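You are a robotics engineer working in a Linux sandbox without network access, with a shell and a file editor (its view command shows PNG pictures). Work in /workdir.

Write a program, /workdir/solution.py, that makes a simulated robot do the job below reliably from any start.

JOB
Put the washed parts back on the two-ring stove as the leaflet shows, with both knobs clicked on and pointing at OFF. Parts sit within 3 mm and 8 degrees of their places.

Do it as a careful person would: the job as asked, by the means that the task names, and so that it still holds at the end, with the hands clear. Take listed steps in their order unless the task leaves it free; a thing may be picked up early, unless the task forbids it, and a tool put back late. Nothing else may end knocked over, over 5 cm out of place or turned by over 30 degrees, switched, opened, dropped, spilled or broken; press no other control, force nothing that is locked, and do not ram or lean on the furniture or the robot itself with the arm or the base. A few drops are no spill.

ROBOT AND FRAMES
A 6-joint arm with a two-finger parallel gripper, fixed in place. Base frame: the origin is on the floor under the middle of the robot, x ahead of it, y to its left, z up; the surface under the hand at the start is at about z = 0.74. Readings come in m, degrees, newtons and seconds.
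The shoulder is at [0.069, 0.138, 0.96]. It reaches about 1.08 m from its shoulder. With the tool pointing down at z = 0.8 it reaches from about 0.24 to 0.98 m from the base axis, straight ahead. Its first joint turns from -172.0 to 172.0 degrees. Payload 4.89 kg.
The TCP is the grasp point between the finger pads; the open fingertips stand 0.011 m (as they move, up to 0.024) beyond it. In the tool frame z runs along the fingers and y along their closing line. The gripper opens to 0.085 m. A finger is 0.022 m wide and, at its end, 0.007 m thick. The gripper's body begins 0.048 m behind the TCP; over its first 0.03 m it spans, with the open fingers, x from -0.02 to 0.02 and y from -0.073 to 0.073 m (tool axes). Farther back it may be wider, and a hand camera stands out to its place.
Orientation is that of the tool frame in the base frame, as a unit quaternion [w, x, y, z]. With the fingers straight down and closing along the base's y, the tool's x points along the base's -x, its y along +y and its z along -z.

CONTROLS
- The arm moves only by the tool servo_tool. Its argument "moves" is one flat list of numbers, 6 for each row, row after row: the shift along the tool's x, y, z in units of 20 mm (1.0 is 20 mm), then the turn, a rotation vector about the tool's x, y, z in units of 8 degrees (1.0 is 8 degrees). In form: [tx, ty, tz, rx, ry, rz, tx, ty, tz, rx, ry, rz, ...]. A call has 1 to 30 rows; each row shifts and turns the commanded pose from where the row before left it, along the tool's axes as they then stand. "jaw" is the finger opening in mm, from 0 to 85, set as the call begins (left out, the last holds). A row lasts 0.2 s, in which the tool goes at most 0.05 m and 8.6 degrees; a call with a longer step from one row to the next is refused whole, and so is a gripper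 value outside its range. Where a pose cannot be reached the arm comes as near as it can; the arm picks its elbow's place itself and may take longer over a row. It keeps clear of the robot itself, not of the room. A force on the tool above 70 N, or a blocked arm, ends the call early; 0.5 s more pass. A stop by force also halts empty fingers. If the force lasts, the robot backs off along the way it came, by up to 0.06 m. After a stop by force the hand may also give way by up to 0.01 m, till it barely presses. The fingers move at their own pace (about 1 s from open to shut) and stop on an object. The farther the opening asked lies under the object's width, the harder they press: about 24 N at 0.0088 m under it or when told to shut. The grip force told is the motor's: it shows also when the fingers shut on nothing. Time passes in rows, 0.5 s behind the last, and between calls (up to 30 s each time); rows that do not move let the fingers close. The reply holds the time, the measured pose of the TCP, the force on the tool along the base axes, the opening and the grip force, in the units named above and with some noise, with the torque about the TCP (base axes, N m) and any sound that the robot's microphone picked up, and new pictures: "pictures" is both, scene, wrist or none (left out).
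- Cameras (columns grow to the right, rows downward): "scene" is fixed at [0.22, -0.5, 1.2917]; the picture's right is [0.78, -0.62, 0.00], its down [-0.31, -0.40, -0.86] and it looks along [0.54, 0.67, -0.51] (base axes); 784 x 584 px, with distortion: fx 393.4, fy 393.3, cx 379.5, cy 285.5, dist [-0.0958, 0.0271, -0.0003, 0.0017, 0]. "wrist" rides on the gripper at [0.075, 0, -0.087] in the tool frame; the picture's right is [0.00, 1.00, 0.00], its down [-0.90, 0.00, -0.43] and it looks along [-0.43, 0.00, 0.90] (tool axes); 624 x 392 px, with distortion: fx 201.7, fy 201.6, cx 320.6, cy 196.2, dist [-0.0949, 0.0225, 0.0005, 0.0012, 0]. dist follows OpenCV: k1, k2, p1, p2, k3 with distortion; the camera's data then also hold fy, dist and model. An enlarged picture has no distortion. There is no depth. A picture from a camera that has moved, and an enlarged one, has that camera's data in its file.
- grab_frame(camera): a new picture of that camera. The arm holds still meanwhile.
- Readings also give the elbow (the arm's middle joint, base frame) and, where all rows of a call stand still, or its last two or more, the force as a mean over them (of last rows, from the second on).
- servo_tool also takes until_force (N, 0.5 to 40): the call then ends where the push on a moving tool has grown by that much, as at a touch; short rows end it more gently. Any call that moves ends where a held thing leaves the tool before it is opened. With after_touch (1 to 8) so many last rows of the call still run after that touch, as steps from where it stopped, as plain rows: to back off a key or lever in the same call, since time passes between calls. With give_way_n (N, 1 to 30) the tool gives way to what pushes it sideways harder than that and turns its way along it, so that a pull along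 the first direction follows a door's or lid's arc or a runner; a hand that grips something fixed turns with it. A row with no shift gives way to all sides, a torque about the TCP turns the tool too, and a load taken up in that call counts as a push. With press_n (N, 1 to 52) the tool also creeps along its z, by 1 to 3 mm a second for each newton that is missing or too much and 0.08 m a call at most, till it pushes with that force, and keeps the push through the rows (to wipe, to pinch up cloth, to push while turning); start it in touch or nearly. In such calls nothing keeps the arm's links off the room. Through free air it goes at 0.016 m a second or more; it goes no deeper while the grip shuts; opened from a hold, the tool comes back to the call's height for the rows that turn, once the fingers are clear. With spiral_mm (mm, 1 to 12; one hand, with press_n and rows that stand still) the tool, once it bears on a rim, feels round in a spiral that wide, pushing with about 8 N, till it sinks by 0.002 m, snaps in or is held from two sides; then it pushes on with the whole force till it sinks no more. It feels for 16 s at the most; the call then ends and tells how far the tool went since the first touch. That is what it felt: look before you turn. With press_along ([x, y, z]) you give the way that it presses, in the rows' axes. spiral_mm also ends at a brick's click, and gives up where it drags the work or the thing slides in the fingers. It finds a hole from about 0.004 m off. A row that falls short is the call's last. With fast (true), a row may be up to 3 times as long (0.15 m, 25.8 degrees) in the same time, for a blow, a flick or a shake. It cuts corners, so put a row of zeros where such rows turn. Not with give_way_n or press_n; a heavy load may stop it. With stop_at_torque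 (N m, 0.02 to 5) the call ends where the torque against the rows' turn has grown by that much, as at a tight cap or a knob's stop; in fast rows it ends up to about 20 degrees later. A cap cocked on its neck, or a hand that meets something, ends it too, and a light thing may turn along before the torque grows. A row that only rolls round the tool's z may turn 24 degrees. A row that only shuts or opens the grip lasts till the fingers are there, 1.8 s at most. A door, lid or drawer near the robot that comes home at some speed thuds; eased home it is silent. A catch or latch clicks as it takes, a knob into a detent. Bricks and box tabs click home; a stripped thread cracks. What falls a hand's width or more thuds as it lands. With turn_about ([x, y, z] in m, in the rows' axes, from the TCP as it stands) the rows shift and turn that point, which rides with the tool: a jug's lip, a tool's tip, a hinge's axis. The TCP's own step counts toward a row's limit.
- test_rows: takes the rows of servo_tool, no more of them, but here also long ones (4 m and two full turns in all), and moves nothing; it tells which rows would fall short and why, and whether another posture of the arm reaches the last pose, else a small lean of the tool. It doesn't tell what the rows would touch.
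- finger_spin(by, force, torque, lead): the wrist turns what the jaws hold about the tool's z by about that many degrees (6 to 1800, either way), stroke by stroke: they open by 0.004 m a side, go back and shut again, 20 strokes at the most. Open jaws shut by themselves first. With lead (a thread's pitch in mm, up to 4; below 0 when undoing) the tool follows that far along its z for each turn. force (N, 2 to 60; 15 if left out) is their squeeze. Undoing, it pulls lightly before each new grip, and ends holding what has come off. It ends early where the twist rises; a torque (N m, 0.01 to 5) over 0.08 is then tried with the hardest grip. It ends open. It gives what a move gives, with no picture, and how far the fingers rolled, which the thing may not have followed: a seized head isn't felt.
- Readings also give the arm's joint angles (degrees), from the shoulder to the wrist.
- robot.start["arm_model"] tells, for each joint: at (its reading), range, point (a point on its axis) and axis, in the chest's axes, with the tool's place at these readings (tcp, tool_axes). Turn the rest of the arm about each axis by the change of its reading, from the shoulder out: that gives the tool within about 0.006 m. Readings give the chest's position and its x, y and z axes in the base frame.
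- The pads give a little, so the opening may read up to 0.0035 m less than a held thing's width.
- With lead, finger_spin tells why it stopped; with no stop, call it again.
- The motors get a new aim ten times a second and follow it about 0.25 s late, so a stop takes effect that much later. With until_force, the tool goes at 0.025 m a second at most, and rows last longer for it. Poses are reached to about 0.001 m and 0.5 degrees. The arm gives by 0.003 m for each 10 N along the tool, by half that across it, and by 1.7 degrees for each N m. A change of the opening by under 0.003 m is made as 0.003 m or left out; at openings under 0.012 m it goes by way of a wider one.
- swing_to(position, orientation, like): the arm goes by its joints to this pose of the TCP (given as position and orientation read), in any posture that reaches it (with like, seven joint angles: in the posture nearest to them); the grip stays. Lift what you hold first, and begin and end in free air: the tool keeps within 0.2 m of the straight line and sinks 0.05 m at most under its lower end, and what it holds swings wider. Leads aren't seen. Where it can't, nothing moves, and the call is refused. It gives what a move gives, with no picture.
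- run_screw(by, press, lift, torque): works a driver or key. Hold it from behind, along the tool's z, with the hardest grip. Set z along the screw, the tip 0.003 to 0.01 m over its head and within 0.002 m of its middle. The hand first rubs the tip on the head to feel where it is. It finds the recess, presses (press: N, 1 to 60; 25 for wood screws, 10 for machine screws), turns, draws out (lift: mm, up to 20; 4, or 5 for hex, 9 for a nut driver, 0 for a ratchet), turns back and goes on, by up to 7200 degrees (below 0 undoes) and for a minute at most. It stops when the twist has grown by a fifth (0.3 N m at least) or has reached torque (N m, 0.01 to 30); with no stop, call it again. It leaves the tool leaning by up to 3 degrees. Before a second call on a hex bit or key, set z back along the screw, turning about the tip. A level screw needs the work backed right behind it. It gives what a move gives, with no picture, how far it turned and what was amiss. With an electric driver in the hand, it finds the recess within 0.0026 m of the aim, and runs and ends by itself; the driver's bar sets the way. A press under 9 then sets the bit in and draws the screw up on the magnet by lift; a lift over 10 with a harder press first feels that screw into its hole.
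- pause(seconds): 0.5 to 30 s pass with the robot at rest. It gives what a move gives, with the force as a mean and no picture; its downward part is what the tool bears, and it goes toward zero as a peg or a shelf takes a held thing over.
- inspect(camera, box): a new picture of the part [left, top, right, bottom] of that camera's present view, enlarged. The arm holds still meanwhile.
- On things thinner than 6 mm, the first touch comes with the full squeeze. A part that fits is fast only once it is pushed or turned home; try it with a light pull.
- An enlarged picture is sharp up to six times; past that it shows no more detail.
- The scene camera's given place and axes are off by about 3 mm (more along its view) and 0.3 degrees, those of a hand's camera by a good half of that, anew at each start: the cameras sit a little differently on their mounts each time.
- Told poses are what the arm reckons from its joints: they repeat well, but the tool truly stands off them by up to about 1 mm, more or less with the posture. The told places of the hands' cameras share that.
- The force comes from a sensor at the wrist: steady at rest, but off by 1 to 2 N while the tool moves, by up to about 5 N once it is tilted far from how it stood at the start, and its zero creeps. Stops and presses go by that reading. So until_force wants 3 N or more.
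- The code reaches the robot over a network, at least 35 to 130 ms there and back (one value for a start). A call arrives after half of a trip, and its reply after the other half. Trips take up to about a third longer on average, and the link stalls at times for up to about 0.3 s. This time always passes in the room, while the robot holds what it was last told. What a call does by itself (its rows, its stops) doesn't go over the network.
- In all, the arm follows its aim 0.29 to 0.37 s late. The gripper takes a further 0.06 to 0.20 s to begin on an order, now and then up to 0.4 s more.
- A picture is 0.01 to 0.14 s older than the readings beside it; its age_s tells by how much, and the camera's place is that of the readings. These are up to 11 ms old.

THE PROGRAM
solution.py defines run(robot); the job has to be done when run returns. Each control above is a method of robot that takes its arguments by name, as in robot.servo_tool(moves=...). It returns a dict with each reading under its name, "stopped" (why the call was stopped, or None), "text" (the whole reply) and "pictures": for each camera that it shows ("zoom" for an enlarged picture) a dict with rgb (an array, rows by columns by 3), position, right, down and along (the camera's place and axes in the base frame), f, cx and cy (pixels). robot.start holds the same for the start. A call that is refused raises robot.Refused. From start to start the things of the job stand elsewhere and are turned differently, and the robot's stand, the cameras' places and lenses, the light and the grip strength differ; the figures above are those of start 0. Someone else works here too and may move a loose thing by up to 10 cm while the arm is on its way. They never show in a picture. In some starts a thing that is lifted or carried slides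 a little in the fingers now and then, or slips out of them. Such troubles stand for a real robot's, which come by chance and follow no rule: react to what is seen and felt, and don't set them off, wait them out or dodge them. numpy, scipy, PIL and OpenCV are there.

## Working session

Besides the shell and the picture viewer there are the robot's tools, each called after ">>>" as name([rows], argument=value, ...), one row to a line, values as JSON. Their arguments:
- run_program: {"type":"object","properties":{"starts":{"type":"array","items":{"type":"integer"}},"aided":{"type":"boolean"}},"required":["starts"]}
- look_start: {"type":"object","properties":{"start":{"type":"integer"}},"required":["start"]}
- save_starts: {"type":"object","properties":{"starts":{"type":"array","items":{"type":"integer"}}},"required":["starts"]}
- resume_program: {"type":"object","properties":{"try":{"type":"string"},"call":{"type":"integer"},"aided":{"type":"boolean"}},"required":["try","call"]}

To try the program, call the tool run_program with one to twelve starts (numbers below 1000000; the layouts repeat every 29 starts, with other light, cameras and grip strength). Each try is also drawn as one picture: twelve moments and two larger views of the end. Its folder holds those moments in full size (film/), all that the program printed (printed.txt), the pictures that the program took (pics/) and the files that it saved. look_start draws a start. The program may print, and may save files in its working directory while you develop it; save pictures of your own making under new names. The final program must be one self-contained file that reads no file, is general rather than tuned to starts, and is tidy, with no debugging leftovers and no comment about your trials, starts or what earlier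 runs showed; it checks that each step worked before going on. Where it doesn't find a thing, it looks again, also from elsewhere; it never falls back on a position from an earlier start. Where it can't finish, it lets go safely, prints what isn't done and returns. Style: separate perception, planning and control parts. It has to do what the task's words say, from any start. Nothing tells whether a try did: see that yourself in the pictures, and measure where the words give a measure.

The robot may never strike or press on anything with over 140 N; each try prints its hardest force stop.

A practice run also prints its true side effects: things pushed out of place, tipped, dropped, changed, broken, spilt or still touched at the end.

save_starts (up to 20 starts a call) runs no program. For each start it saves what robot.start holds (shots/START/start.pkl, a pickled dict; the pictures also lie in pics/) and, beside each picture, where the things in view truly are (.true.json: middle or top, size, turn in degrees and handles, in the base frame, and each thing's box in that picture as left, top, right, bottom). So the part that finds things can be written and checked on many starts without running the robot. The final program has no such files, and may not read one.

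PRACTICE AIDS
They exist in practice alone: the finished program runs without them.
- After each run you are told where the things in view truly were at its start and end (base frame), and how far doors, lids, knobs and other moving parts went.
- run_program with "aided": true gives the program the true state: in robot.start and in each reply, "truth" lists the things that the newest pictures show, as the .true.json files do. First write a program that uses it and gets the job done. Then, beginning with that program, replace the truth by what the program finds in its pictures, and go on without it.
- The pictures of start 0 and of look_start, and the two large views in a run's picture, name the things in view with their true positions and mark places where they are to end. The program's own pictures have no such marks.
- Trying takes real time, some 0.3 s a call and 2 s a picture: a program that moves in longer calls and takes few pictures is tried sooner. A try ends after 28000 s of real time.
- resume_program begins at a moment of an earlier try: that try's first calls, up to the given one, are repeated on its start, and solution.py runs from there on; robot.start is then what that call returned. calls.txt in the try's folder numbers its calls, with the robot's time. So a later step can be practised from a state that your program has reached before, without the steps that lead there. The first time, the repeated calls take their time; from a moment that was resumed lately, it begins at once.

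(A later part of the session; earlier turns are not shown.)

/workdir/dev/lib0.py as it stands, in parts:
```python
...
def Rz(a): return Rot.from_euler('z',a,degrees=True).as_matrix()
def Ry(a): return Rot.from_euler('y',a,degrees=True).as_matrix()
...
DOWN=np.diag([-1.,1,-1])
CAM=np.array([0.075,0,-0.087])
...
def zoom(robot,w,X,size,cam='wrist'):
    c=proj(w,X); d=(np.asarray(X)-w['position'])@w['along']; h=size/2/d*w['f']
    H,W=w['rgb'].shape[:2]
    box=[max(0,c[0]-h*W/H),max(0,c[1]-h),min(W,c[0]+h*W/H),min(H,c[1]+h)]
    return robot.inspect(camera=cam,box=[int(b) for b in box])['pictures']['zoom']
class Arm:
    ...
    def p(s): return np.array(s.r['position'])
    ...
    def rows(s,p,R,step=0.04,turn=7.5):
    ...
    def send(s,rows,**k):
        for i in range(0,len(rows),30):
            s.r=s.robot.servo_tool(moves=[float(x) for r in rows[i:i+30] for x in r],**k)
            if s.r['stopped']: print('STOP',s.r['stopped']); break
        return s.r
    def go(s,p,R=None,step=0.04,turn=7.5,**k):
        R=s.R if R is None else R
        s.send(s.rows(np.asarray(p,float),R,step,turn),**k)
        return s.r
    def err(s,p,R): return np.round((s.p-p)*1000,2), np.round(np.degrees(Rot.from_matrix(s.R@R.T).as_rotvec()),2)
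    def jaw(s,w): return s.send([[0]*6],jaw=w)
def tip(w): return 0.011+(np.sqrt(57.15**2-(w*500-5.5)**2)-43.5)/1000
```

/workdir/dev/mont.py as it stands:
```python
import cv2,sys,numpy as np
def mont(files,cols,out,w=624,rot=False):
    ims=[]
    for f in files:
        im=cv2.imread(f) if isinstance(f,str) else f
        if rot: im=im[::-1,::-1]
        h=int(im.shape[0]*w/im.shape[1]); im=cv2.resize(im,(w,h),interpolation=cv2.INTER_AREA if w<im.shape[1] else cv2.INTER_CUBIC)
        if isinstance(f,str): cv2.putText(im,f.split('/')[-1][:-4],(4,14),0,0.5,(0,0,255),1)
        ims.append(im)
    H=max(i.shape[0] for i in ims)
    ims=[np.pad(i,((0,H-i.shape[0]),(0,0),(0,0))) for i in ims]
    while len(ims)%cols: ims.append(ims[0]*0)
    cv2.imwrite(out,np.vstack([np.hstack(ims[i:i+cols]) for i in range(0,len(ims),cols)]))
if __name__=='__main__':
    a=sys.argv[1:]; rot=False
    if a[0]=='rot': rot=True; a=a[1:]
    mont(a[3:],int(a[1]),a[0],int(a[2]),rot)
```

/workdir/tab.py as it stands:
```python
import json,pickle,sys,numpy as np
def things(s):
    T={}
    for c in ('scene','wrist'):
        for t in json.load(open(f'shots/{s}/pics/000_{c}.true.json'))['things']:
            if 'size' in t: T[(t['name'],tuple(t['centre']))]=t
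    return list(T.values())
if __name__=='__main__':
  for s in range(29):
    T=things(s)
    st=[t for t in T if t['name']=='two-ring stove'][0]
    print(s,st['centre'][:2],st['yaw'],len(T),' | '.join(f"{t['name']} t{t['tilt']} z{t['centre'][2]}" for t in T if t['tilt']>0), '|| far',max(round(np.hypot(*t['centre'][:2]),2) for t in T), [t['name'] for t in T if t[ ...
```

View /workdir/pics/m.png

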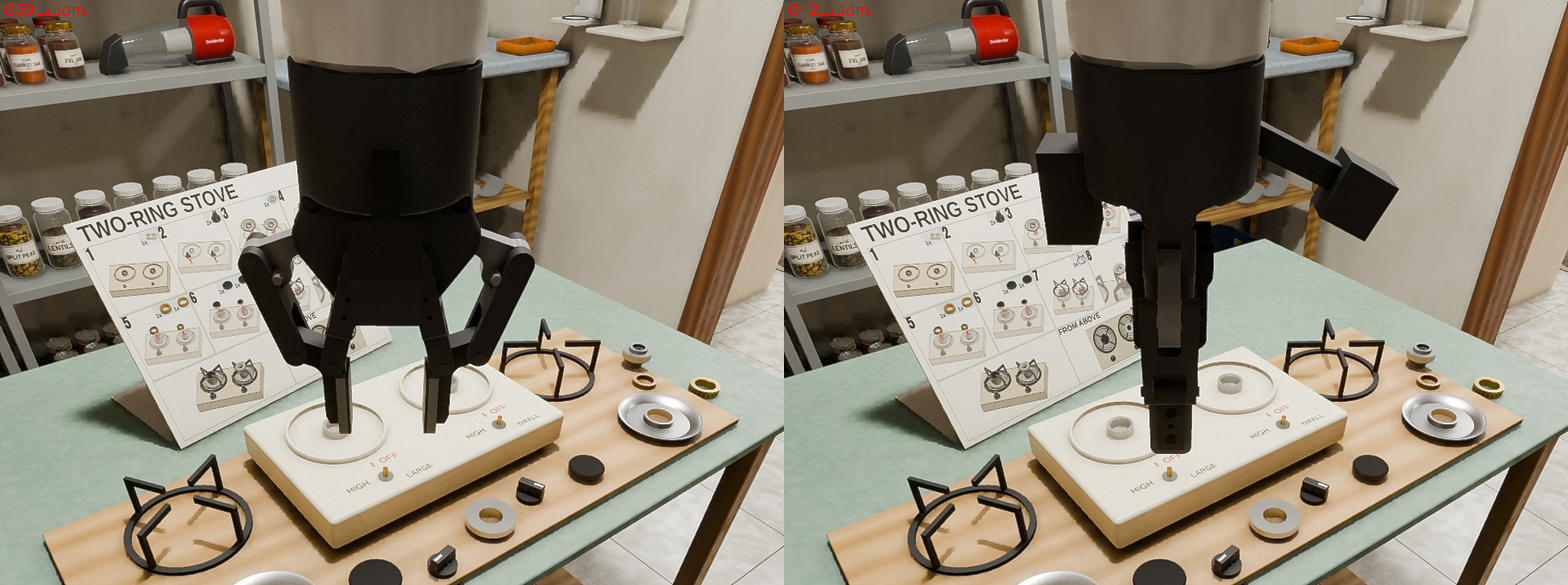

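```bash
cd /workdir; cat >> dev/lib0.py <<'E'
def ease(n):
    t=np.arange(n+1)/n
    return t
def go2(a,p,R=None,settle=2,**k):
    R=a.R if R is None else R
    a.send(a.rows(np.asarray(p,float),R,k.pop('step',0.04))+[[0]*6]*settle,**k)
E
cat dev/lib0.py > solution.py; cat >> solution.py <<'E'
def run(robot):
    a=Arm(robot)
    T={}
    for t in robot.start['truth']: T.setdefault(t['name'],t)
    s=robot.start['pictures']['scene']
    for n,w,depth in (('large burner cover',58,0.008),('small burner cover',46,0.008),('coffee pot trivet',60,0.008),('gas knob',12,0.008),('large burner',56,0.016),('small burner',44,0.016),('large flame ring',56,0.009),('drip pan',41,0.007),('pan support',5,0.007)):
        t=T[n]; c=np.array(t['centre']); top=t['foot_top_z'][1]
        R=DOWN
        if n=='gas knob': R=Rz(t['yaw']+90)@DOWN
        if n=='pan support':
            ang=t['yaw']+45
            ang=(ang+45)%90-45
            R=Rz(ang)@DOWN; c=c+Rz(ang)@np.array([-0.036,0,0])
        P=np.array([c[0],c[1],top-depth+tip(w/1000)])
        go2(a,P+[0,0,0.1],R,jaw=min(85,w+20)); print(n,a.err(P+[0,0,0.1],R))
        go2(a,P,R,step=0.02);  print(a.err(P,R))
        a.jaw(0); print(a.r['width'],a.r['grip_force'],a.r['force'])
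        go2(a,P+[0,0,0.15],R); print(a.r['width'],a.r['grip_force'],a.r['force'],a.r['moment'])
        Q=s['position']+0.40*s['along']; 
        # part's axis square to the line of sight
        Q=np.array([0.5,0.3,1.17])
        d=Q-s['position']; az=np.degrees(np.arctan2(d[1],d[0])); el=np.degrees(np.arctan2(-d[2],np.hypot(d[0],d[1])))
        for tilt in (0,50):
            Rq=Rz(az)@Ry(el+tilt)@DOWN
            if n=='pan support' and tilt==0: Rq=Rz(az)@Ry(el)@Rz(90)@DOWN
            go2(a,Q-Rq[:,2]*(tip(w/1000)-0.003),Rq)
            zoom(robot,s,Q,max(0.08,t['size'][0]*1.2),'scene')
            print('  shown',a.p,a.r['orientation'])
        go2(a,P+[0,0,0.15],R); go2(a,P+[0,0,0.001],R,step=0.02); a.jaw(min(85,w+20)); go2(a,P+[0,0,0.15],R)
E
```

```text
(no output)
```

>>> run_program(starts=[2], aided=true)

```text
start 2: the program ran to its end; ended at 220 s after 108 calls; force stops 0; side effects: none; picture: runs/007_start2/film.png
truly, at the start (base frame, m): two-ring stove middle [0.825, 0.18, 0.786], turned -90.0 degrees; drip pan middle [0.68, 0.46, 0.758], turned -90.0 degrees; large burner middle [0.75, 0.58, 0.768], turned -90.0 degrees; large flame ring middle [0.655, 0.58, 0.758], turned -90.0 degrees; large burner cover middle [0.655, 0.345, 0.758], turned -90.0 degrees; pan support middle [0.868, 0.532, 0.781], turned 1.0 degrees; drip pan middle [0.645, -0.094, 0.758], turned 5.0 degrees; small burner middle [0.75, -0.22, 0.768], turned -90.0 degrees; small flame ring middle [0.695, -0.301, 0.746], turned -139.0 degrees; small burner cover middle [0.655, 0.015, 0.758], turned -90.0 degrees; pan support middle [0.899, -0.16, 0.781], turned 137.0 degrees; coffee pot trivet middle [0.655, 0.18, 0.759], turned -90.0 degrees;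 gas knob middle [0.665, 0.274, 0.763], turned -27.0 degrees; gas knob middle [0.645, 0.105, 0.763], turned -109.0 degrees; churn crank middle [0.53, 0.825, 1.026], turned to 0.0 degrees (shut 0.0, open 360.0)
truly, at the end (base frame, m): two-ring stove middle [0.825, 0.18, 0.786], turned -90.0 degrees; drip pan middle [0.68, 0.461, 0.758], turned -93.0 degrees; large burner middle [0.749, 0.58, 0.768], turned -90.0 degrees; large flame ring middle [0.656, 0.58, 0.758], turned -90.0 degrees; large burner cover middle [0.656, 0.345, 0.758], turned -86.0 degrees; pan support middle [0.868, 0.532, 0.781], turned 1.0 degrees; drip pan middle [0.645, -0.094, 0.758], turned 5.0 degrees; small burner middle [0.75, -0.219, 0.768], turned -90.0 degrees; small flame ring middle [0.695, -0.301, 0.746], turned -139.0 degrees; small burner cover middle [0.656, 0.015, 0.758], turned -100.0 degrees; pan support middle [0.899, -0.16, 0.781], turned 137.0 degrees; coffee pot trivet middle [0.655, 0.18, 0.759], turned -90.0 degrees; gas knob middle [0.665, 0.274, 0.763], turned -27.0 degrees; gas knob middle [0.645, 0.105, 0.763], turned -109.0 degrees; churn crank middle [0.53, 0.825, 1.026], turned to 0.0 degrees (shut 0.0, open 360.0); stove parts board middle [0.78, 0.18, 0.75], turned -90.0 degrees
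truly, parts that move: churn crank turns from 0 (shut) to 360 (open) degrees: 0 at the start, 0 to 0 on the way, 0 at the end; churn paddle turns from 0 (shut) to 360 (open) degrees: 0 at the start, 0 to 0 on the way, 0 at the end
]
  shown [0.5005 0.3019 1.1892] [-0.058, -0.577, 0.814, -0.041]
  shown [0.5053 0.3151 1.1799] [-0.395, -0.508, 0.712, -0.282]
coffee pot trivet (array([ 0.2 ,  0.1 , -0.73]), array([ 0.  ,  0.23, -0.11]))
(array([0.1 , 0.3 , 0.17]), array([ 0.  ,  0.23, -0.11]))
0.0601 35.9 [0.0, 0.0, -0.2]
0.0601 35.5 [-0.1, 0.2, -1.2] [-0.03, -0.02, -0.01]
  shown [0.4991 0.3015 1.1849] [-0.056, -0.578, 0.813, -0.043]
  shown [0.5048 0.313  1.179 ] [-0.394, -0.508, 0.712, -0.282]
gas knob (array([-0.6 ,  0.  ,  0.15]), array([-0.04, -0.16,  0.09]))
(array([-0.2 ,  0.5 , -0.05]), array([0.02, 0.41, 0.09]))
0.0121 37.6 [0.0, -0.1, 0.1]
0.0121 36.6 [0.0, 0.3, -0.6] [-0.03, -0.01, -0.01]
  shown [0.5006 0.3021 1.1905] [-0.056, -0.578, 0.813, -0.04]
  shown [0.5063 0.3171 1.1822] [-0.397, -0.504, 0.714, -0.281]
large burner (array([ 1.5 , -0.8 , -1.13]), array([-0.11,  0.34, -0.34]))
(array([0.  , 0.2 , 0.47]), array([ 0.11, -0.11,  0.11]))
0.0562 36.1 [-0.4, -0.6, 0.2]
0.0562 36.1 [-0.6, -0.6, -0.7] [0.09, -0.08, -0.02]
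  shown [0.5    0.3038 1.1871] [-0.059, -0.574, 0.815, -0.042]
  shown [0.5051 0.3135 1.1792] [-0.396, -0.507, 0.711, -0.282]
small burner (array([0.4 , 1.6 , 5.88]), array([-0.46,  0.  , -0.34]))
(array([-0.9 ,  0.3 ,  0.88]), array([0.23, 0.34, 0.23]))
0.0441 36.6 [-0.6, 0.0, 2.4]
0.0441 36.8 [-0.5, -0.4, -1.2] [0.05, -0.07, -0.02]
  shown [0.5024 0.3049 1.1866] [-0.06, -0.576, 0.814, -0.046]
  shown [0.5058 0.3155 1.1804] [-0.395, -0.507, 0.713, -0.281]
large flame ring (array([-1.2 , -0.1 ,  0.07]), array([0.23, 0.11, 0.23]))
(array([-0.2 ,  0.  , -0.33]), array([-0.11, -0.23,  0.23]))
0.0562 35.9 [-0.4, -0.3, -0.1]
0.0562 36.6 [-0.4, -0.2, -1.6] [0.02, -0.06, -0.01]
  shown [0.5012 0.3017 1.1865] [-0.06, -0.576, 0.814, -0.039]
  shown [0.5053 0.3147 1.1794] [-0.395, -0.506, 0.713, -0.283]
drip pan (array([-0.4 ,  0.3 ,  0.35]), array([ 0.34,  0.23, -0.34]))
(array([ 0.1 , -0.5 , -0.55]), array([ 0.  , -0.11,  0.11]))
0.0421 35.9 [-0.7, -0.8, 0.3]
0.0421 35.7 [-0.5, 0.1, -1.2] [-0.03, -0.09, -0.02]
  shown [0.4996 0.3044 1.1903] [-0.057, -0.576, 0.814, -0.043]
  shown [0.5069 0.3154 1.1805] [-0.398, -0.505, 0.711, -0.283]
pan support (array([-52.2 , -30.41,  -0.37]), array([-0.17, -0.43, 13.87]))
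(array([-49.1 , -29.51,  91.33]), array([ 0.19, -0.45, 12.68]))
0.0 29.7 [-0.4, -0.4, -0.2]
0.0 30.1 [-0.3, -0.1, -0.4] [0.01, -0.04, 0.0]
  shown [0.5871 0.3664 1.1128] [0.059, 0.964, 0.258, -0.009]
  shown [0.5867 0.3656 1.1132] [0.059, 0.964, 0.259, -0.009]
```

```bash
cd /workdir; F=($(ls runs/007_start2/pics/*_zoom.png)); python3 dev/mont.py pics/m.png 4 490 ${F[@]:0:16}
```

```text
(no output)
```

View /workdir/pics/m.png

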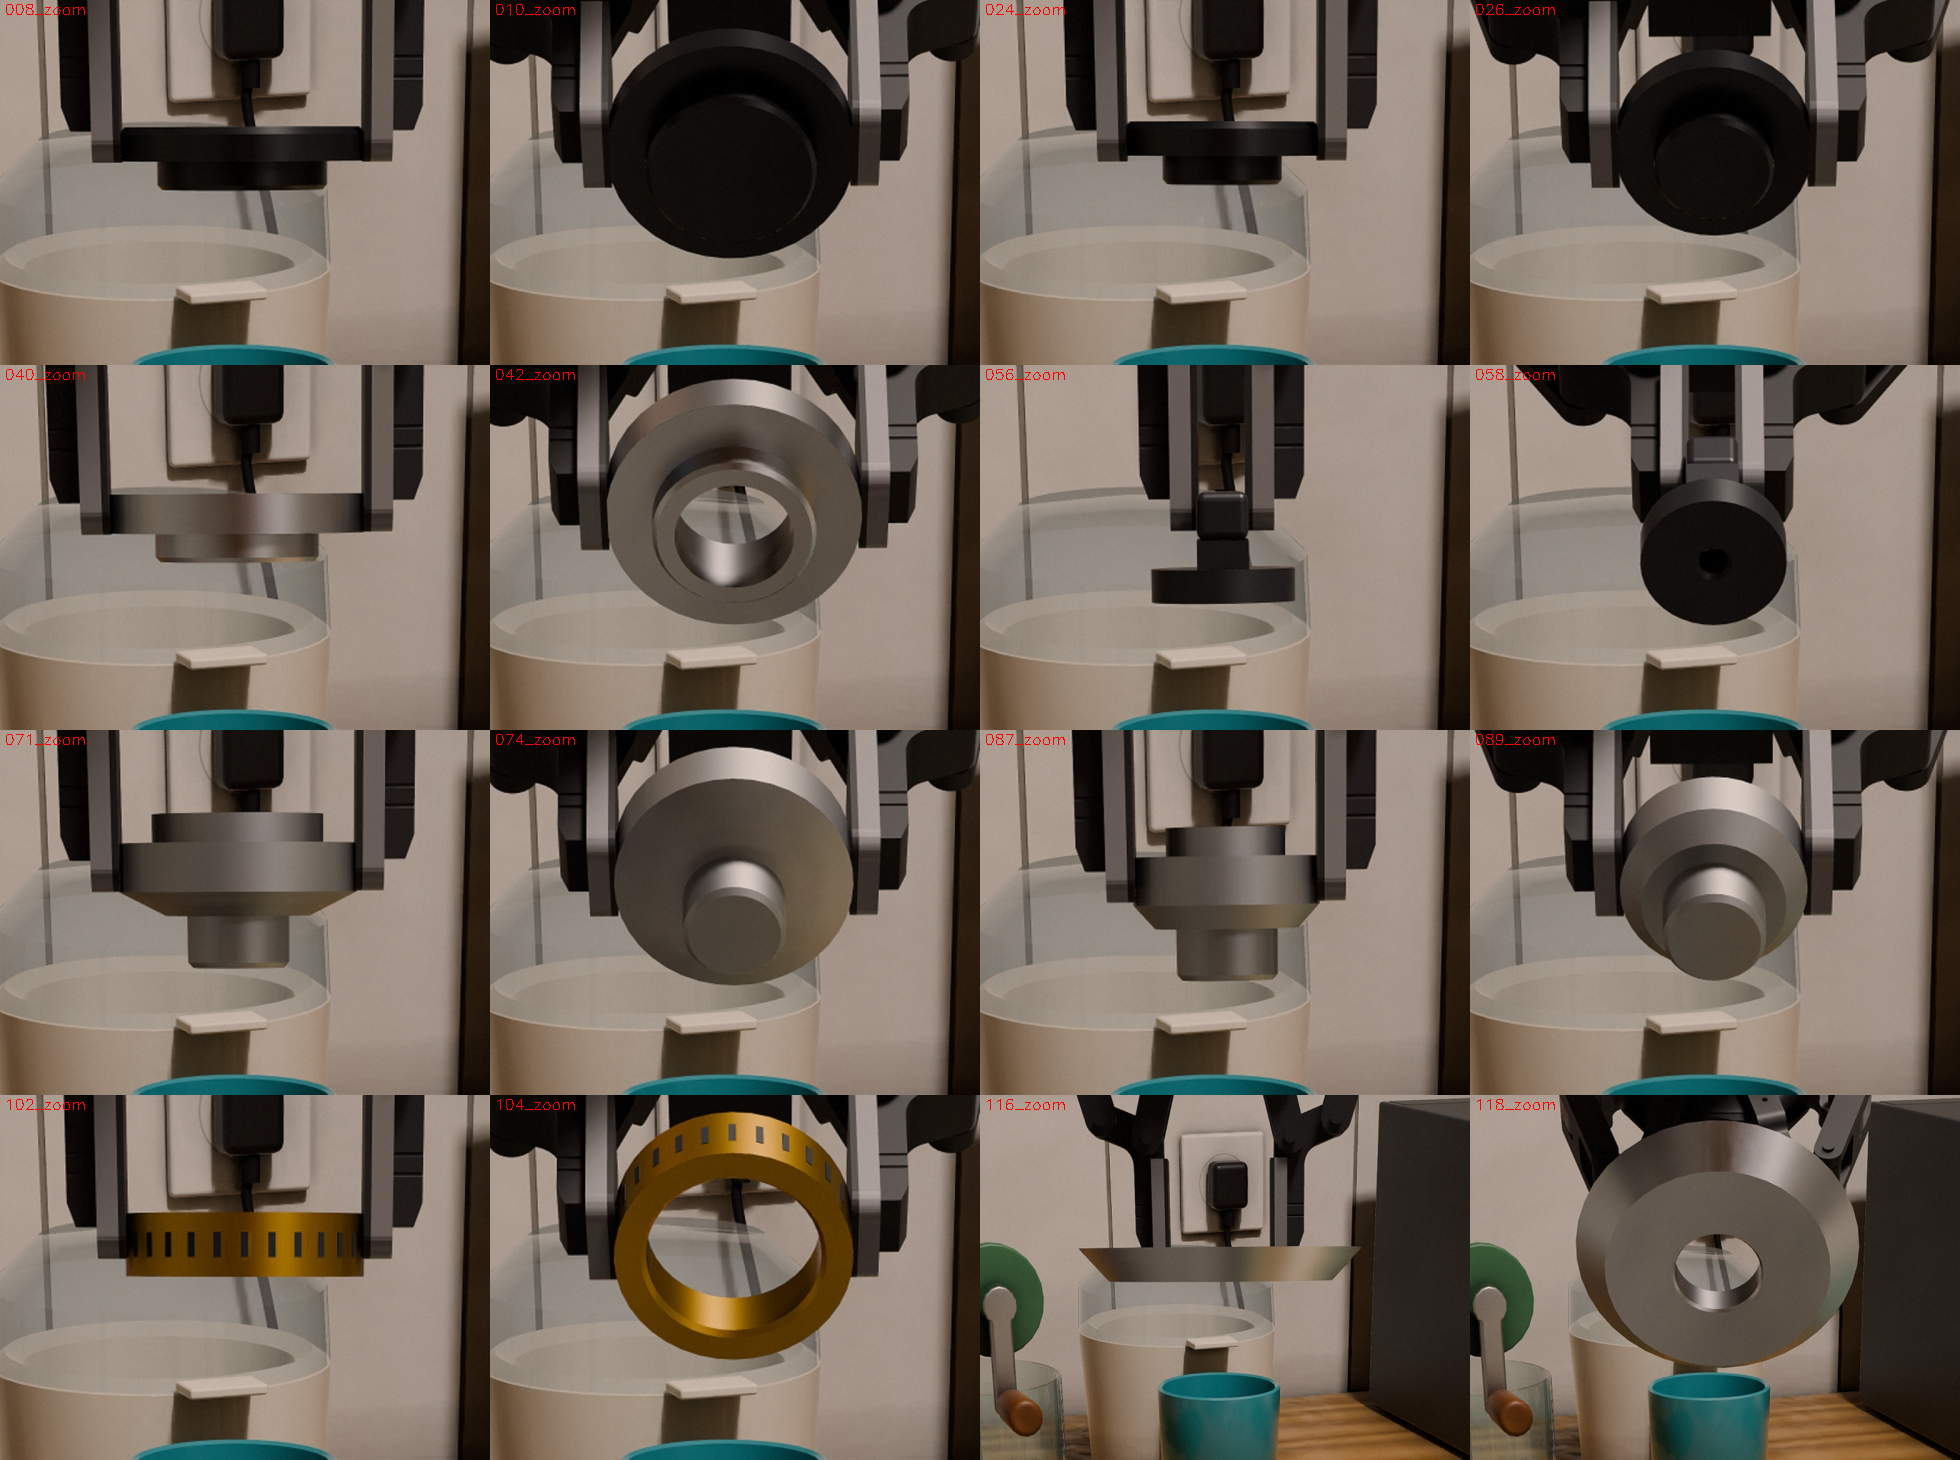

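```bash
cd /workdir; cat dev/lib0.py > solution.py; cat >> solution.py <<'E'
def look(a,X,d,yaw,pitch,size):
    R=Rz(yaw)@Ry(-pitch)@DOWN
    ax=R@np.array([-0.35,0,0.937])
    go2(a,X-d*ax-R@CAM,R)
    w=dict(a.robot.start['pictures']['wrist'])
    R=a.R; w.update(position=a.p+R@CAM,right=R@[0,1,0],down=R@[-0.9046,0,-0.4264],along=R@[-0.4264,0,0.9046])
    return zoom(a.robot,w,X,size)
def run(robot):
    a=Arm(robot)
    T={}
    for t in robot.start['truth']: T.setdefault(t['name'],[]).append(t)
    st=np.array(T['two-ring stove'][0]['centre'])
    for yaw,pitch in ((-90,0),(0,0),(90,0),(0,30),(45,25),(-45,25)):
        look(a,st+[0,0,0.02],0.3,yaw,pitch,0.28)
    for X,s in ((st+[0.025,0.085,0.025],0.16),(st+[-0.08,0.085,0.025],0.07)):
        for yaw,pitch in ((-70,10),(0,25),(70,10)):
            look(a,X,0.2,yaw,pitch,s)
    for n,i in (('pan support',1),('drip pan',0),('large burner',0),('small burner',0),('large flame ring',0),('small flame ring',0),('large burner cover',0),('small burner cover',0),('coffee pot trivet',0),('gas knob',0)):
        t=T[n][i]; c=np.array(t['centre']); az=np.degrees(np.arctan2(c[1],c[0]))
        print(n,c,t['yaw'])
        for yaw,pitch in ((-60,10),(0,25),(60,10)):
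            look(a,c,0.24 if n=='pan support' else 0.2,az+yaw,pitch,t['size'][0]*1.3)
E
```

```text
(no output)
```

>>> run_program(starts=[16], aided=true)

```text
start 16: the program crashed; ended at 76 s after 44 calls; force stops 0; side effects: none; picture: runs/008_start16/film.png
truly, at the start (base frame, m): two-ring stove middle [0.775, 0.08, 0.786], turned -90.0 degrees; drip pan middle [0.63, 0.36, 0.758], turned -90.0 degrees; large burner middle [0.729, 0.54, 0.756], turned -177.0 degrees; large flame ring middle [0.619, 0.476, 0.758], turned -99.0 degrees; large burner cover middle [0.582, 0.246, 0.758], turned 165.0 degrees; pan support middle [0.805, 0.375, 0.781], turned -101.0 degrees; drip pan middle [0.591, -0.207, 0.758], turned -150.0 degrees; small burner middle [0.737, -0.355, 0.768], turned -8.0 degrees; small flame ring middle [0.616, -0.402, 0.746], turned -94.0 degrees; small burner cover middle [0.605, -0.085, 0.758], turned -90.0 degrees; pan support middle [0.805, -0.215, 0.781], turned -79.0 degrees; coffee pot trivet middle [0.605, 0.08, 0.759], turned -90.0 degrees; gas knob middle [0.569, 0.171, 0.763], turned 168.0 degrees; gas knob middle [0.569, -0.027, 0.763], turned 63.0 degrees; stove parts board middle [0.73, 0.08, 0.75], turned -90.0 degrees
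truly, at the end (base frame, m): two-ring stove middle [0.775, 0.08, 0.786], turned -90.0 degrees; drip pan middle [0.63, 0.36, 0.758], turned -90.0 degrees; large burner middle [0.729, 0.54, 0.756], turned -177.0 degrees; large flame ring middle [0.619, 0.476, 0.758], turned -99.0 degrees; large burner cover middle [0.582, 0.246, 0.758], turned 165.0 degrees; pan support middle [0.805, 0.375, 0.781], turned -101.0 degrees; drip pan middle [0.591, -0.207, 0.758], turned -150.0 degrees; small burner middle [0.737, -0.355, 0.768], turned -8.0 degrees; small flame ring middle [0.616, -0.402, 0.746], turned -94.0 degrees; small burner cover middle [0.605, -0.085, 0.758], turned -90.0 degrees; pan support middle [0.805, -0.215, 0.781], turned -79.0 degrees; coffee pot trivet middle [0.605, 0.08, 0.759], turned -90.0 degrees; gas knob middle [0.569, 0.171, 0.763], turned 168.0 degrees; gas knob middle [0.569, -0.027, 0.763], turned 63.0 degrees; stove parts board middle [0.73, 0.08, 0.75], turned -90.0 degrees; stove leaflet middle [1.089, 0.067, 0.873], turned -82.0 degrees
truly, parts that move: churn crank turns from 0 (shut) to 360 (open) degrees: 0 at the start, 0 to 0 on the way, 0 at the end
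pan support [ 0.805 -0.215  0.781] -79.0
drip pan [0.63  0.36  0.758] -90.0
large burner [0.729 0.54  0.756] -177.0
small burner [ 0.737 -0.355  0.768] -8.0
Traceback (most recent call last):
  File "solution.py", line 89, in run
    look(a,c,0.24 if n=='pan support' else 0.2,az+yaw,pitch,t['size'][0]*1.3)
    ~~~~^^^^^^^^^^^^^^^^^^^^^^^^^^^^^^^^^^^^^^^^^^^^^^^^^^^^^^^^^^^^^^^^^^^^^
  File "solution.py", line 74, in look
    return zoom(a.robot,w,X,size)
  File "solution.py", line 33, in zoom
    return robot.inspect(camera=cam,box=[int(b) for b in box])['pictures']['zoom']
           ~~~~~~~~~~~~~^^^^^^^^^^^^^^^^^^^^^^^^^^^^^^^^^^^^^^
Refused: 1442 is not a number from 0 to 624
```

```bash
cd /workdir; cat > dev/p0_base.py <<'E'
import itertools
from dataclasses import dataclass, field, replace

import cv2
import numpy as np
from scipy import ndimage
from scipy.spatial.transform import Rotation

MM = 0.001
UP = np.array([0.0, 0.0, 1.0])
TOOL_DOWN = np.diag([-1.0, 1.0, -1.0])


def unit(v):
    v = np.asarray(v, float)
    return v / np.maximum(np.linalg.norm(v, axis=-1, keepdims=True), 1e-12)


def rot(vector):
    """Rotation matrix of a rotation vector in radians."""
    return cv2.Rodrigues(np.asarray(vector, float).reshape(3))[0]


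def rot_x(degrees):
    return rot([np.radians(degrees), 0, 0])


def rot_y(degrees):
    return rot([0, np.radians(degrees), 0])


def rot_z(degrees):
    return rot([0, 0, np.radians(degrees)])


def rotation_vector(R):
    return Rotation.from_matrix(R).as_rotvec()


def rot_between(a, b):
    """The smallest rotation that takes direction a to direction b."""
    axis = np.cross(a, b)
    return rot(unit(axis) * np.arctan2(np.linalg.norm(axis), np.dot(a, b)))


def angle_between(a, b):
    return float(np.degrees(np.arccos(np.clip(np.dot(unit(a), unit(b)), -1, 1))))


def heading(v):
    return float(np.degrees(np.arctan2(v[1], v[0])))


def wrap(degrees, period=360.0):
    return (degrees + period / 2) % period - period / 2


@dataclass
class Pose:
    """A frame: its axes (columns of R) and its origin p."""
    R: np.ndarray
    p: np.ndarray

    def __matmul__(self, other):
        return Pose(self.R @ other.R, self.R @ other.p + self.p)

    def inverse(self):
        return Pose(self.R.T, -self.R.T @ self.p)

    def apply(self, points):
        return np.asarray(points, float) @ self.R.T + self.p

    def local(self, points):
        return (np.asarray(points, float) - self.p) @ self.R

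    def shifted(self, shift):
        return Pose(self.R, self.p + shift)

    def raised(self, height):
        return self.shifted(UP * height)

    @property
    def axis(self):
        return self.R[:, 2]

    @property
    def tilt(self):
        return angle_between(self.axis, UP)


def at(x, y, z, yaw=0.0):
    return Pose(rot_z(yaw), np.array([x, y, z], float))

E
cat > dev/p3_kin.py <<'E'

class Kinematics:
    """The arm's joints, in the elbow-up posture that it starts in."""

    def __init__(self, start):
        model = start["arm_model"]
        chest = Pose(np.array(start["chest axes"], float).T, np.array(start["chest position"], float))
        used = [0, 1, 3, 4, 5, 6]
        points = chest.apply(np.array(model["point"])[used])
        side = chest.R @ np.array(model["axis"][1])
        along_tool = chest.R @ np.array(model["axis"][6])
        flat = points - np.outer((points - points[0]) @ side, side)
        self.base = points[0]
        self.upper = np.linalg.norm(flat[2] - flat[1])
        self.fore = np.linalg.norm(flat[3] - flat[2])
        self.offset = (points[4] - points[0]) @ side
        self.link = abs((points[5] - points[4]) @ (chest.R @ np.array(model["axis"][4])))
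        self.hand = (chest.apply(model["tcp"]) - points[4]) @ along_tool
        self.roll_limit = min(abs(a) for a in model["range"][6])

    def solve(self, pose):
        """(base turn, stretch, elevation, wrist pitch, wrist swing, roll) for a tool pose."""
        z = pose.axis
        wrist = pose.p - self.hand * z - self.base
        turn = np.arctan2(wrist[1], wrist[0]) - np.arcsin(min(1.0, self.offset / np.hypot(*wrist[:2])))
        out = np.array([np.cos(turn), np.sin(turn), 0.0])
        side = np.cross(UP, out)
        link = unit(np.cross(z, side))
        end = wrist - self.link * link
        reach, height = end @ out, end[2]
        roll = np.arctan2(np.cross(-link, pose.R[:, 0]) @ z, -link @ pose.R[:, 0])
        return np.array([turn, np.hypot(reach, height), np.arctan2(height, reach),
                         np.arctan2(link[2], link @ out), np.arcsin(np.clip(z @ side, -1, 1)), roll])

    def pose(self, state):
        """The inverse of solve."""
        turn, stretch, elevation, pitch, swing, roll = state
        R = rot([0, 0, turn]) @ rot([0, -pitch, 0])
        arm = np.array([stretch * np.cos(elevation), self.offset, stretch * np.sin(elevation)])
        wrist = self.base + rot([0, 0, turn]) @ arm + self.link * R[:, 0]
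        R = R @ rot([swing, 0, 0]) @ TOOL_DOWN @ rot([0, 0, roll])
        return Pose(R, wrist + self.hand * R[:, 2])

    def spare(self, pose):
        """How much reach is left at this pose, in m; negative where the arm can't or shouldn't go."""
        _, stretch, _, _, swing, roll = self.solve(pose)
        if abs(np.degrees(roll)) > self.roll_limit - 6 or abs(np.degrees(swing)) > 68 or stretch < 0.3:
            return -1.0
        return self.upper + self.fore - 0.008 - stretch

    def path(self, start, goal):
        """A function of 0..1 that leads from one pose to another within the joints' limits."""
        a, b = self.solve(start), self.solve(goal)

        def between(t):
            pose = self.pose(a + (b - a) * t)
            pose.p[2] = start.p[2] + (goal.p[2] - start.p[2]) * t
            return pose
        return between

E
cat > dev/t_kin.py <<'E'
import pickle
exec(open('dev/p0_base.py').read()+open('dev/p3_kin.py').read())
def mat(q): return Rotation.from_quat([q[1],q[2],q[3],q[0]]).as_matrix()
for s in (0,2,4):
    d=pickle.load(open(f'shots/{s}/start.pkl','rb'))
    k=Kinematics(d); print(vars(k))
    P=Pose(mat(d['orientation']),np.array(d['position']))
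    st=k.solve(P); print(np.degrees(st).round(1),st[1],d['joint angles'],k.pose(st).p-P.p)
P=Pose(mat([0.215, 0.0, 0.977, -0.001]),np.array([0.8248, 0.0807, 0.9558])); print(np.degrees(k.solve(P)).round(1),'[-4.6, 31.3, 0.0, 87.7, 143.7, 88.1, -4.2]', k.pose(k.solve(P)).R-P.R)
for r in (0.9,0.95,1.0,1.05,1.1):
    for az in (0,40):
        print(r,az,[ (t,round(k.spare(Pose(rot_z(az)@rot_y(-t)@TOOL_DOWN,rot_z(az)@np.array([r,0,0.78]))),3)) for t in (0,10,20,30,40,50)])
E
python3 dev/t_kin.py
```

```text
{'base': array([ 5.990e-02, -1.120e-04,  9.598e-01]), 'upper': np.float64(0.4249606987939964), 'fore': np.float64(0.39195343243359987), 'offset': np.float64(0.1339686453587456), 'link': np.float64(4.628000185120572e-05), 'hand': np.float64(0.2420142599965704), 'roll_limit': 175.0}
[-3.7 35.8 33.8  0.   0.  -3.6] 0.6249656401561589 [-3.6, 4.8, 0.0, 96.5, 101.2, 90.0, -3.6] [ 0.00000000e+00 -1.38777878e-17  0.00000000e+00]
{'base': array([ 6.000e-02, -1.200e-05,  9.601e-01]), 'upper': np.float64(0.4250244408703593), 'fore': np.float64(0.3920031954011174), 'offset': np.float64(0.13401005536040198), 'link': np.float64(2.347000093887861e-05), 'hand': np.float64(0.2420335200013408), 'roll_limit': 175.0}
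[40.2 38.9 29.5  0.   0.  40.2] 0.6796309006813928 [40.2, 14.5, 0.0, 86.7, 101.2, 90.0, 40.3] [0.00000000e+00 1.11022302e-16 0.00000000e+00]
{'base': array([0.06  , 0.    , 0.9601]), 'upper': np.float64(0.42498247088056357), 'fore': np.float64(0.392016542266051), 'offset': np.float64(0.13401213), 'link': np.float64(9.696999999999287e-05), 'hand': np.float64(0.24211354999999998), 'roll_limit': 175.0}
[-56.   29.5  39.1   0.    0.  -56. ] 0.5144601583486152 [-56.0, -11.1, 0.0, 114.7, 103.7, 90.0, -56.0] [ 0.00000000e+00 -5.55111512e-17  0.00000000e+00]
[-4.6 39.5 18.2 24.8  1.8 -4.2] [-4.6, 31.3, 0.0, 87.7, 143.7, 88.1, -4.2] [[1.11022302e-16 1.44198889e-17 0.00000000e+00]
 [2.65629532e-18 1.11022302e-16 5.85469173e-18]
 [0.00000000e+00 1.19262239e-17 0.00000000e+00]]
0.9 0 [(0, np.float64(-0.022)), (10, np.float64(0.02)), (20, np.float64(0.062)), (30, np.float64(0.102)), (40, np.float64(0.138)), (50, np.float64(0.168))]
0.9 40 [(0, np.float64(-0.038)), (10, np.float64(0.005)), (20, np.float64(0.047)), (30, np.float64(0.087)), (40, np.float64(0.123)), (50, np.float64(0.152))]
0.95 0 [(0, np.float64(-0.073)), (10, np.float64(-0.03)), (20, np.float64(0.012)), (30, np.float64(0.051)), (40, np.float64(0.087)), (50, np.float64(0.117))]
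0.95 40 [(0, np.float64(-0.088)), (10, np.float64(-0.045)), (20, np.float64(-0.003)), (30, np.float64(0.036)), (40, np.float64(0.072)), (50, np.float64(0.102))]
1.0 0 [(0, np.float64(-0.123)), (10, np.float64(-0.081)), (20, np.float64(-0.039)), (30, np.float64(0.001)), (40, np.float64(0.036)), (50, np.float64(0.066))]
1.0 40 [(0, np.float64(-0.138)), (10, np.float64(-0.096)), (20, np.float64(-0.054)), (30, np.float64(-0.014)), (40, np.float64(0.021)), (50, np.float64(0.051))]
1.05 0 [(0, np.float64(-0.174)), (10, np.float64(-0.131)), (20, np.float64(-0.089)), (30, np.float64(-0.05)), (40, np.float64(-0.014)), (50, np.float64(0.015))]
1.05 40 [(0, np.float64(-0.189)), (10, np.float64(-0.146)), (20, np.float64(-0.104)), (30, np.float64(-0.065)), (40, np.float64(-0.03)), (50, np.float64(0.0))]
1.1 0 [(0, np.float64(-0.224)), (10, np.float64(-0.182)), (20, np.float64(-0.14)), (30, np.float64(-0.101)), (40, np.float64(-0.065)), (50, np.float64(-0.035))]
1.1 40 [(0, np.float64(-0.239)), (10, np.float64(-0.196)), (20, np.float64(-0.155)), (30, np.float64(-0.115)), (40, np.float64(-0.08)), (50, np.float64(-0.05))]
```

```bash
cd /workdir; sed -i 's/(chest.R @ np.array(model\["axis"\]\[4\]))/(chest.R @ np.array(model["axis"][5]))/' dev/p3_kin.py; sed -i 's/round(k.spare(\(.*\)),3)) for/float(round(k.spare(\1),3))) for/' dev/t_kin.py; python3 dev/t_kin.py | cut -c1-200
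python3 - <<'E'
import sys; sys.path.insert(0,'/workdir')
import os; os.chdir('/workdir')
from tab import things
import numpy as np
for s in range(29):
    T=things(s); st=[t for t in T if t['name']=='two-ring stove'][0]
    print(s,[(t['name'],round(float(np.hypot(t['centre'][0]-0.06,t['centre'][1])),2),t['tilt']) for t in T if np.hypot(t['centre'][0]-0.06,t['centre'][1])>0.92 or t['tilt']>40])
E
```

```text
{'base': array([ 5.990e-02, -1.120e-04,  9.598e-01]), 'upper': np.float64(0.4249606987939964), 'fore': np.float64(0.39195343243359987), 'offset': np.float64(0.1339686453587456), 'link': np.float64(0.0
[-3.7 31.2 39.6  0.   0.  -3.6] 0.544741803647047 [-3.6, 4.8, 0.0, 96.5, 101.2, 90.0, -3.6] [ 2.22044605e-16 -1.38777878e-17  0.00000000e+00]
{'base': array([ 6.000e-02, -1.200e-05,  9.601e-01]), 'upper': np.float64(0.4250244408703593), 'fore': np.float64(0.3920031954011174), 'offset': np.float64(0.13401005536040198), 'link': np.float64(0.1
[40.2 34.1 34.3  0.   0.  40.2] 0.5946187082532635 [40.2, 14.5, 0.0, 86.7, 101.2, 90.0, 40.3] [-5.55111512e-17  5.55111512e-17  0.00000000e+00]
{'base': array([0.06  , 0.    , 0.9601]), 'upper': np.float64(0.42498247088056357), 'fore': np.float64(0.392016542266051), 'offset': np.float64(0.13401213), 'link': np.float64(0.09997935000000001), 'h
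[-56.   25.3  47.3   0.    0.  -56. ] 0.4414561413350275 [-56.0, -11.1, 0.0, 114.7, 103.7, 90.0, -56.0] [0. 0. 0.]
[-4.6 33.8 17.1 24.8  1.8 -4.2] [-4.6, 31.3, 0.0, 87.7, 143.7, 88.1, -4.2] [[1.11022302e-16 1.44198889e-17 0.00000000e+00]
 [2.65629532e-18 1.11022302e-16 5.85469173e-18]
 [0.00000000e+00 1.19262239e-17 0.00000000e+00]]
0.9 0 [(0, 0.077), (10, 0.12), (20, 0.158), (30, 0.189), (40, 0.212), (50, 0.225)]
0.9 40 [(0, 0.062), (10, 0.104), (20, 0.142), (30, 0.174), (40, 0.197), (50, 0.209)]
0.95 0 [(0, 0.027), (10, 0.069), (20, 0.107), (30, 0.138), (40, 0.161), (50, 0.174)]
0.95 40 [(0, 0.012), (10, 0.054), (20, 0.092), (30, 0.123), (40, 0.146), (50, 0.159)]
1.0 0 [(0, -0.024), (10, 0.019), (20, 0.056), (30, 0.088), (40, 0.111), (50, 0.124)]
1.0 40 [(0, -0.039), (10, 0.004), (20, 0.041), (30, 0.072), (40, 0.095), (50, 0.108)]
1.05 0 [(0, -0.074), (10, -0.032), (20, 0.006), (30, 0.037), (40, 0.06), (50, 0.074)]
1.05 40 [(0, -0.089), (10, -0.047), (20, -0.009), (30, 0.022), (40, 0.045), (50, 0.058)]
1.1 0 [(0, -0.124), (10, -0.082), (20, -0.045), (30, -0.014), (40, 0.01), (50, 0.023)]
1.1 40 [(0, -0.139), (10, -0.097), (20, -0.06), (30, -0.029), (40, -0.006), (50, 0.008)]
0 [('large burner', 0.94, 2)]
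1 []
2 [('pan support', 0.97, 0)]
3 []
4 []
5 [('large burner', 0.95, 43)]
6 [('large burner', 0.95, 0), ('small burner', 0.62, 56)]
7 [('large burner', 0.95, 2), ('pan support', 0.93, 0), ('small burner', 0.77, 56)]
8 [('large burner', 0.96, 1)]
9 [('large burner', 0.93, 0), ('pan support', 0.95, 0)]
10 [('small burner', 0.68, 56)]
11 [('large burner', 1.05, 43), ('pan support', 0.94, 0)]
12 [('large burner', 0.93, 0), ('pan support', 0.99, 0)]
13 [('large burner', 1.0, 0), ('pan support', 0.93, 0)]
14 [('large burner', 1.0, 1), ('pan support', 0.93, 0)]
15 [('large burner', 0.98, 0)]
16 []
17 [('small burner', 0.74, 180)]
18 [('large burner', 1.01, 2), ('pan support', 0.98, 0)]
19 []
20 [('pan support', 1.01, 0)]
21 [('large burner', 0.92, 0)]
22 [('large burner', 0.94, 0)]
23 [('large burner', 0.94, 1), ('pan support', 0.93, 0), ('small burner', 0.75, 56)]
24 [('pan support', 0.99, 0)]
25 [('large burner', 0.88, 43)]
26 [('large burner', 0.93, 0), ('pan support', 0.97, 0), ('small burner', 0.72, 56)]
27 [('large burner', 1.04, 3), ('pan support', 0.98, 0)]
28 [('large burner', 1.06, 2), ('pan support', 0.98, 0)]
```

```bash
cd /workdir; cat > dev/x_arm.py <<'E'
def pose_of(reading):
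    w, x, y, z = reading["orientation"]
    return Pose(Rotation.from_quat([x, y, z, w]).as_matrix(), np.array(reading["position"], float))
def pose_of_picture(p):
    return Pose(np.column_stack([p['right'],p['down'],p['along']]),np.array(p['position'],float))
def straight(a,b):
    turn=rotation_vector(a.R.T@b.R)
    return lambda t: Pose(a.R@rot(turn*t),a.p+(b.p-a.p)*t)
class Arm:
    def __init__(s,robot):
        s.robot=robot; s.reading=robot.start; s.kin=Kinematics(robot.start)
        s.mount=s.pose.inverse()@pose_of_picture(robot.start['pictures']['wrist'])
        s.lens=robot.start['pictures']['wrist']
    @property
    def pose(s): return pose_of(s.reading)
    def rows(s,path,step,turn=7.5,ease=True):
        ts=np.linspace(0,1,41); P=[path(t) for t in ts]
        cost=np.r_[0,np.cumsum([max(np.linalg.norm(b.p-a.p)/step,np.degrees(np.linalg.norm(rotation_vector(a.R.T@b.R)))/turn,1e-9) for a,b in zip(P,P[1:])])]
        n=int(np.ceil(cost[-1]))+(2 if ease and cost[-1]>0.3 else 0)
        n=max(n,1)
        v=np.minimum(np.minimum(np.arange(1,n+1),np.arange(n,0,-1))/3,1) if ease else np.ones(n)
        P=[s.pose]+[path(t) for t in np.interp(np.cumsum(v)/v.sum()*cost[-1],cost,ts)]
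        return [np.r_[a.local(b.p)/0.02,np.degrees(rotation_vector(a.R.T@b.R))/8] for a,b in zip(P,P[1:])]
    def send(s,rows,**k):
        for i in range(0,len(rows),30):
            s.reading=s.robot.servo_tool(moves=[float(x) for r in rows[i:i+30] for x in r],**k)
            if s.reading['stopped']: print('   STOP',s.reading['stopped'][:110]); return False
            if 'sound' in s.reading['text'] or 'hear' in s.reading['text']: print('   SOUND',[l for l in s.reading['text'].split('\n') if 'sound' in l or 'hear' in l])
        return True
    def travel(s,goal,**k): return s.send(s.rows(s.kin.path(s.pose,goal),0.045)+[np.zeros(6)],**k)
    def line(s,goal,step=0.03,**k): return s.send(s.rows(straight(s.pose,goal),step)+[np.zeros(6)],**k)
    def jaw(s,w): return s.send([np.zeros(6)],jaw=w)
    def err(s,goal): return np.round((s.pose.p-goal.p)*1000,2), np.round(np.degrees(rotation_vector(s.pose.R@goal.R.T)),2)
    def zoom(s,X,size):
        c=(s.pose@s.mount).local(X); L=s.lens; u=c[:2]/c[2]; u=u*(1+L['dist'][0]*(u@u)+L['dist'][1]*(u@u)**2)*L['f']+[L['cx'],L['cy']]
        h=max(33,size/2/c[2]*L['f']); H,W=L['rgb'].shape[:2]
        box=np.clip([u[0]-h*W/H,u[1]-h,u[0]+h*W/H,u[1]+h],0,[W,H,W,H])
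        return s.robot.inspect(camera='wrist',box=[int(b) for b in box])['pictures']['zoom']
    def view_pose(s,X,d,yaw,pitch):
        for extra in range(0,50,5):
            az=heading(X-s.kin.base)
            R=rot_z(az)@rot_y(-extra)@rot_z(yaw-az)@rot_y(-pitch)@TOOL_DOWN
            P=Pose(R,X-d*(R@unit([-0.35,0,0.937]))-R@s.mount.p)
            if s.kin.spare(P)>0.01: return P
def tip(w): return 0.011+(np.sqrt(57.15**2-(w*500-5.5)**2)-43.5)/1000
E
cat dev/p0_base.py dev/p3_kin.py dev/x_arm.py > solution.py; cat >> solution.py <<'E'
def look(a,X,d,yaw,pitch,size):
    P=a.view_pose(X,d,yaw,pitch)
    a.travel(P); print('  ',a.err(P))
    return a.zoom(X,size)
def run(robot):
    a=Arm(robot)
    T={}
    for t in robot.start['truth']: T.setdefault(t['name'],[]).append(t)
    st=np.array(T['two-ring stove'][0]['centre'])
    for yaw,pitch in ((-90,0),(0,0),(90,0),(0,30),(45,25),(-45,25)):
        look(a,st+[0,0,0.02],0.3,yaw,pitch,0.28)
    for X,s in ((st+[0.025,0.085,0.025],0.16),(st+[-0.08,0.085,0.025],0.07)):
        for yaw,pitch in ((-70,10),(0,25),(70,10)):
            look(a,X,0.2,yaw,pitch,s)
    for n,i in (('pan support',1),('drip pan',0),('large burner',0),('small burner',0),('large flame ring',0),('small flame ring',0),('large burner cover',0),('small burner cover',0),('coffee pot trivet',0),('gas knob',0)):
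        t=T[n][i]; c=np.array(t['centre']); az=np.degrees(np.arctan2(c[1],c[0]))
        print(n,c,t['yaw'])
        for yaw,pitch in ((-60,10),(0,25),(60,10)):
            look(a,c,0.24 if n=='pan support' else 0.2,az+yaw,pitch,t['size'][0]*1.3)
E
```

```text
(no output)
```

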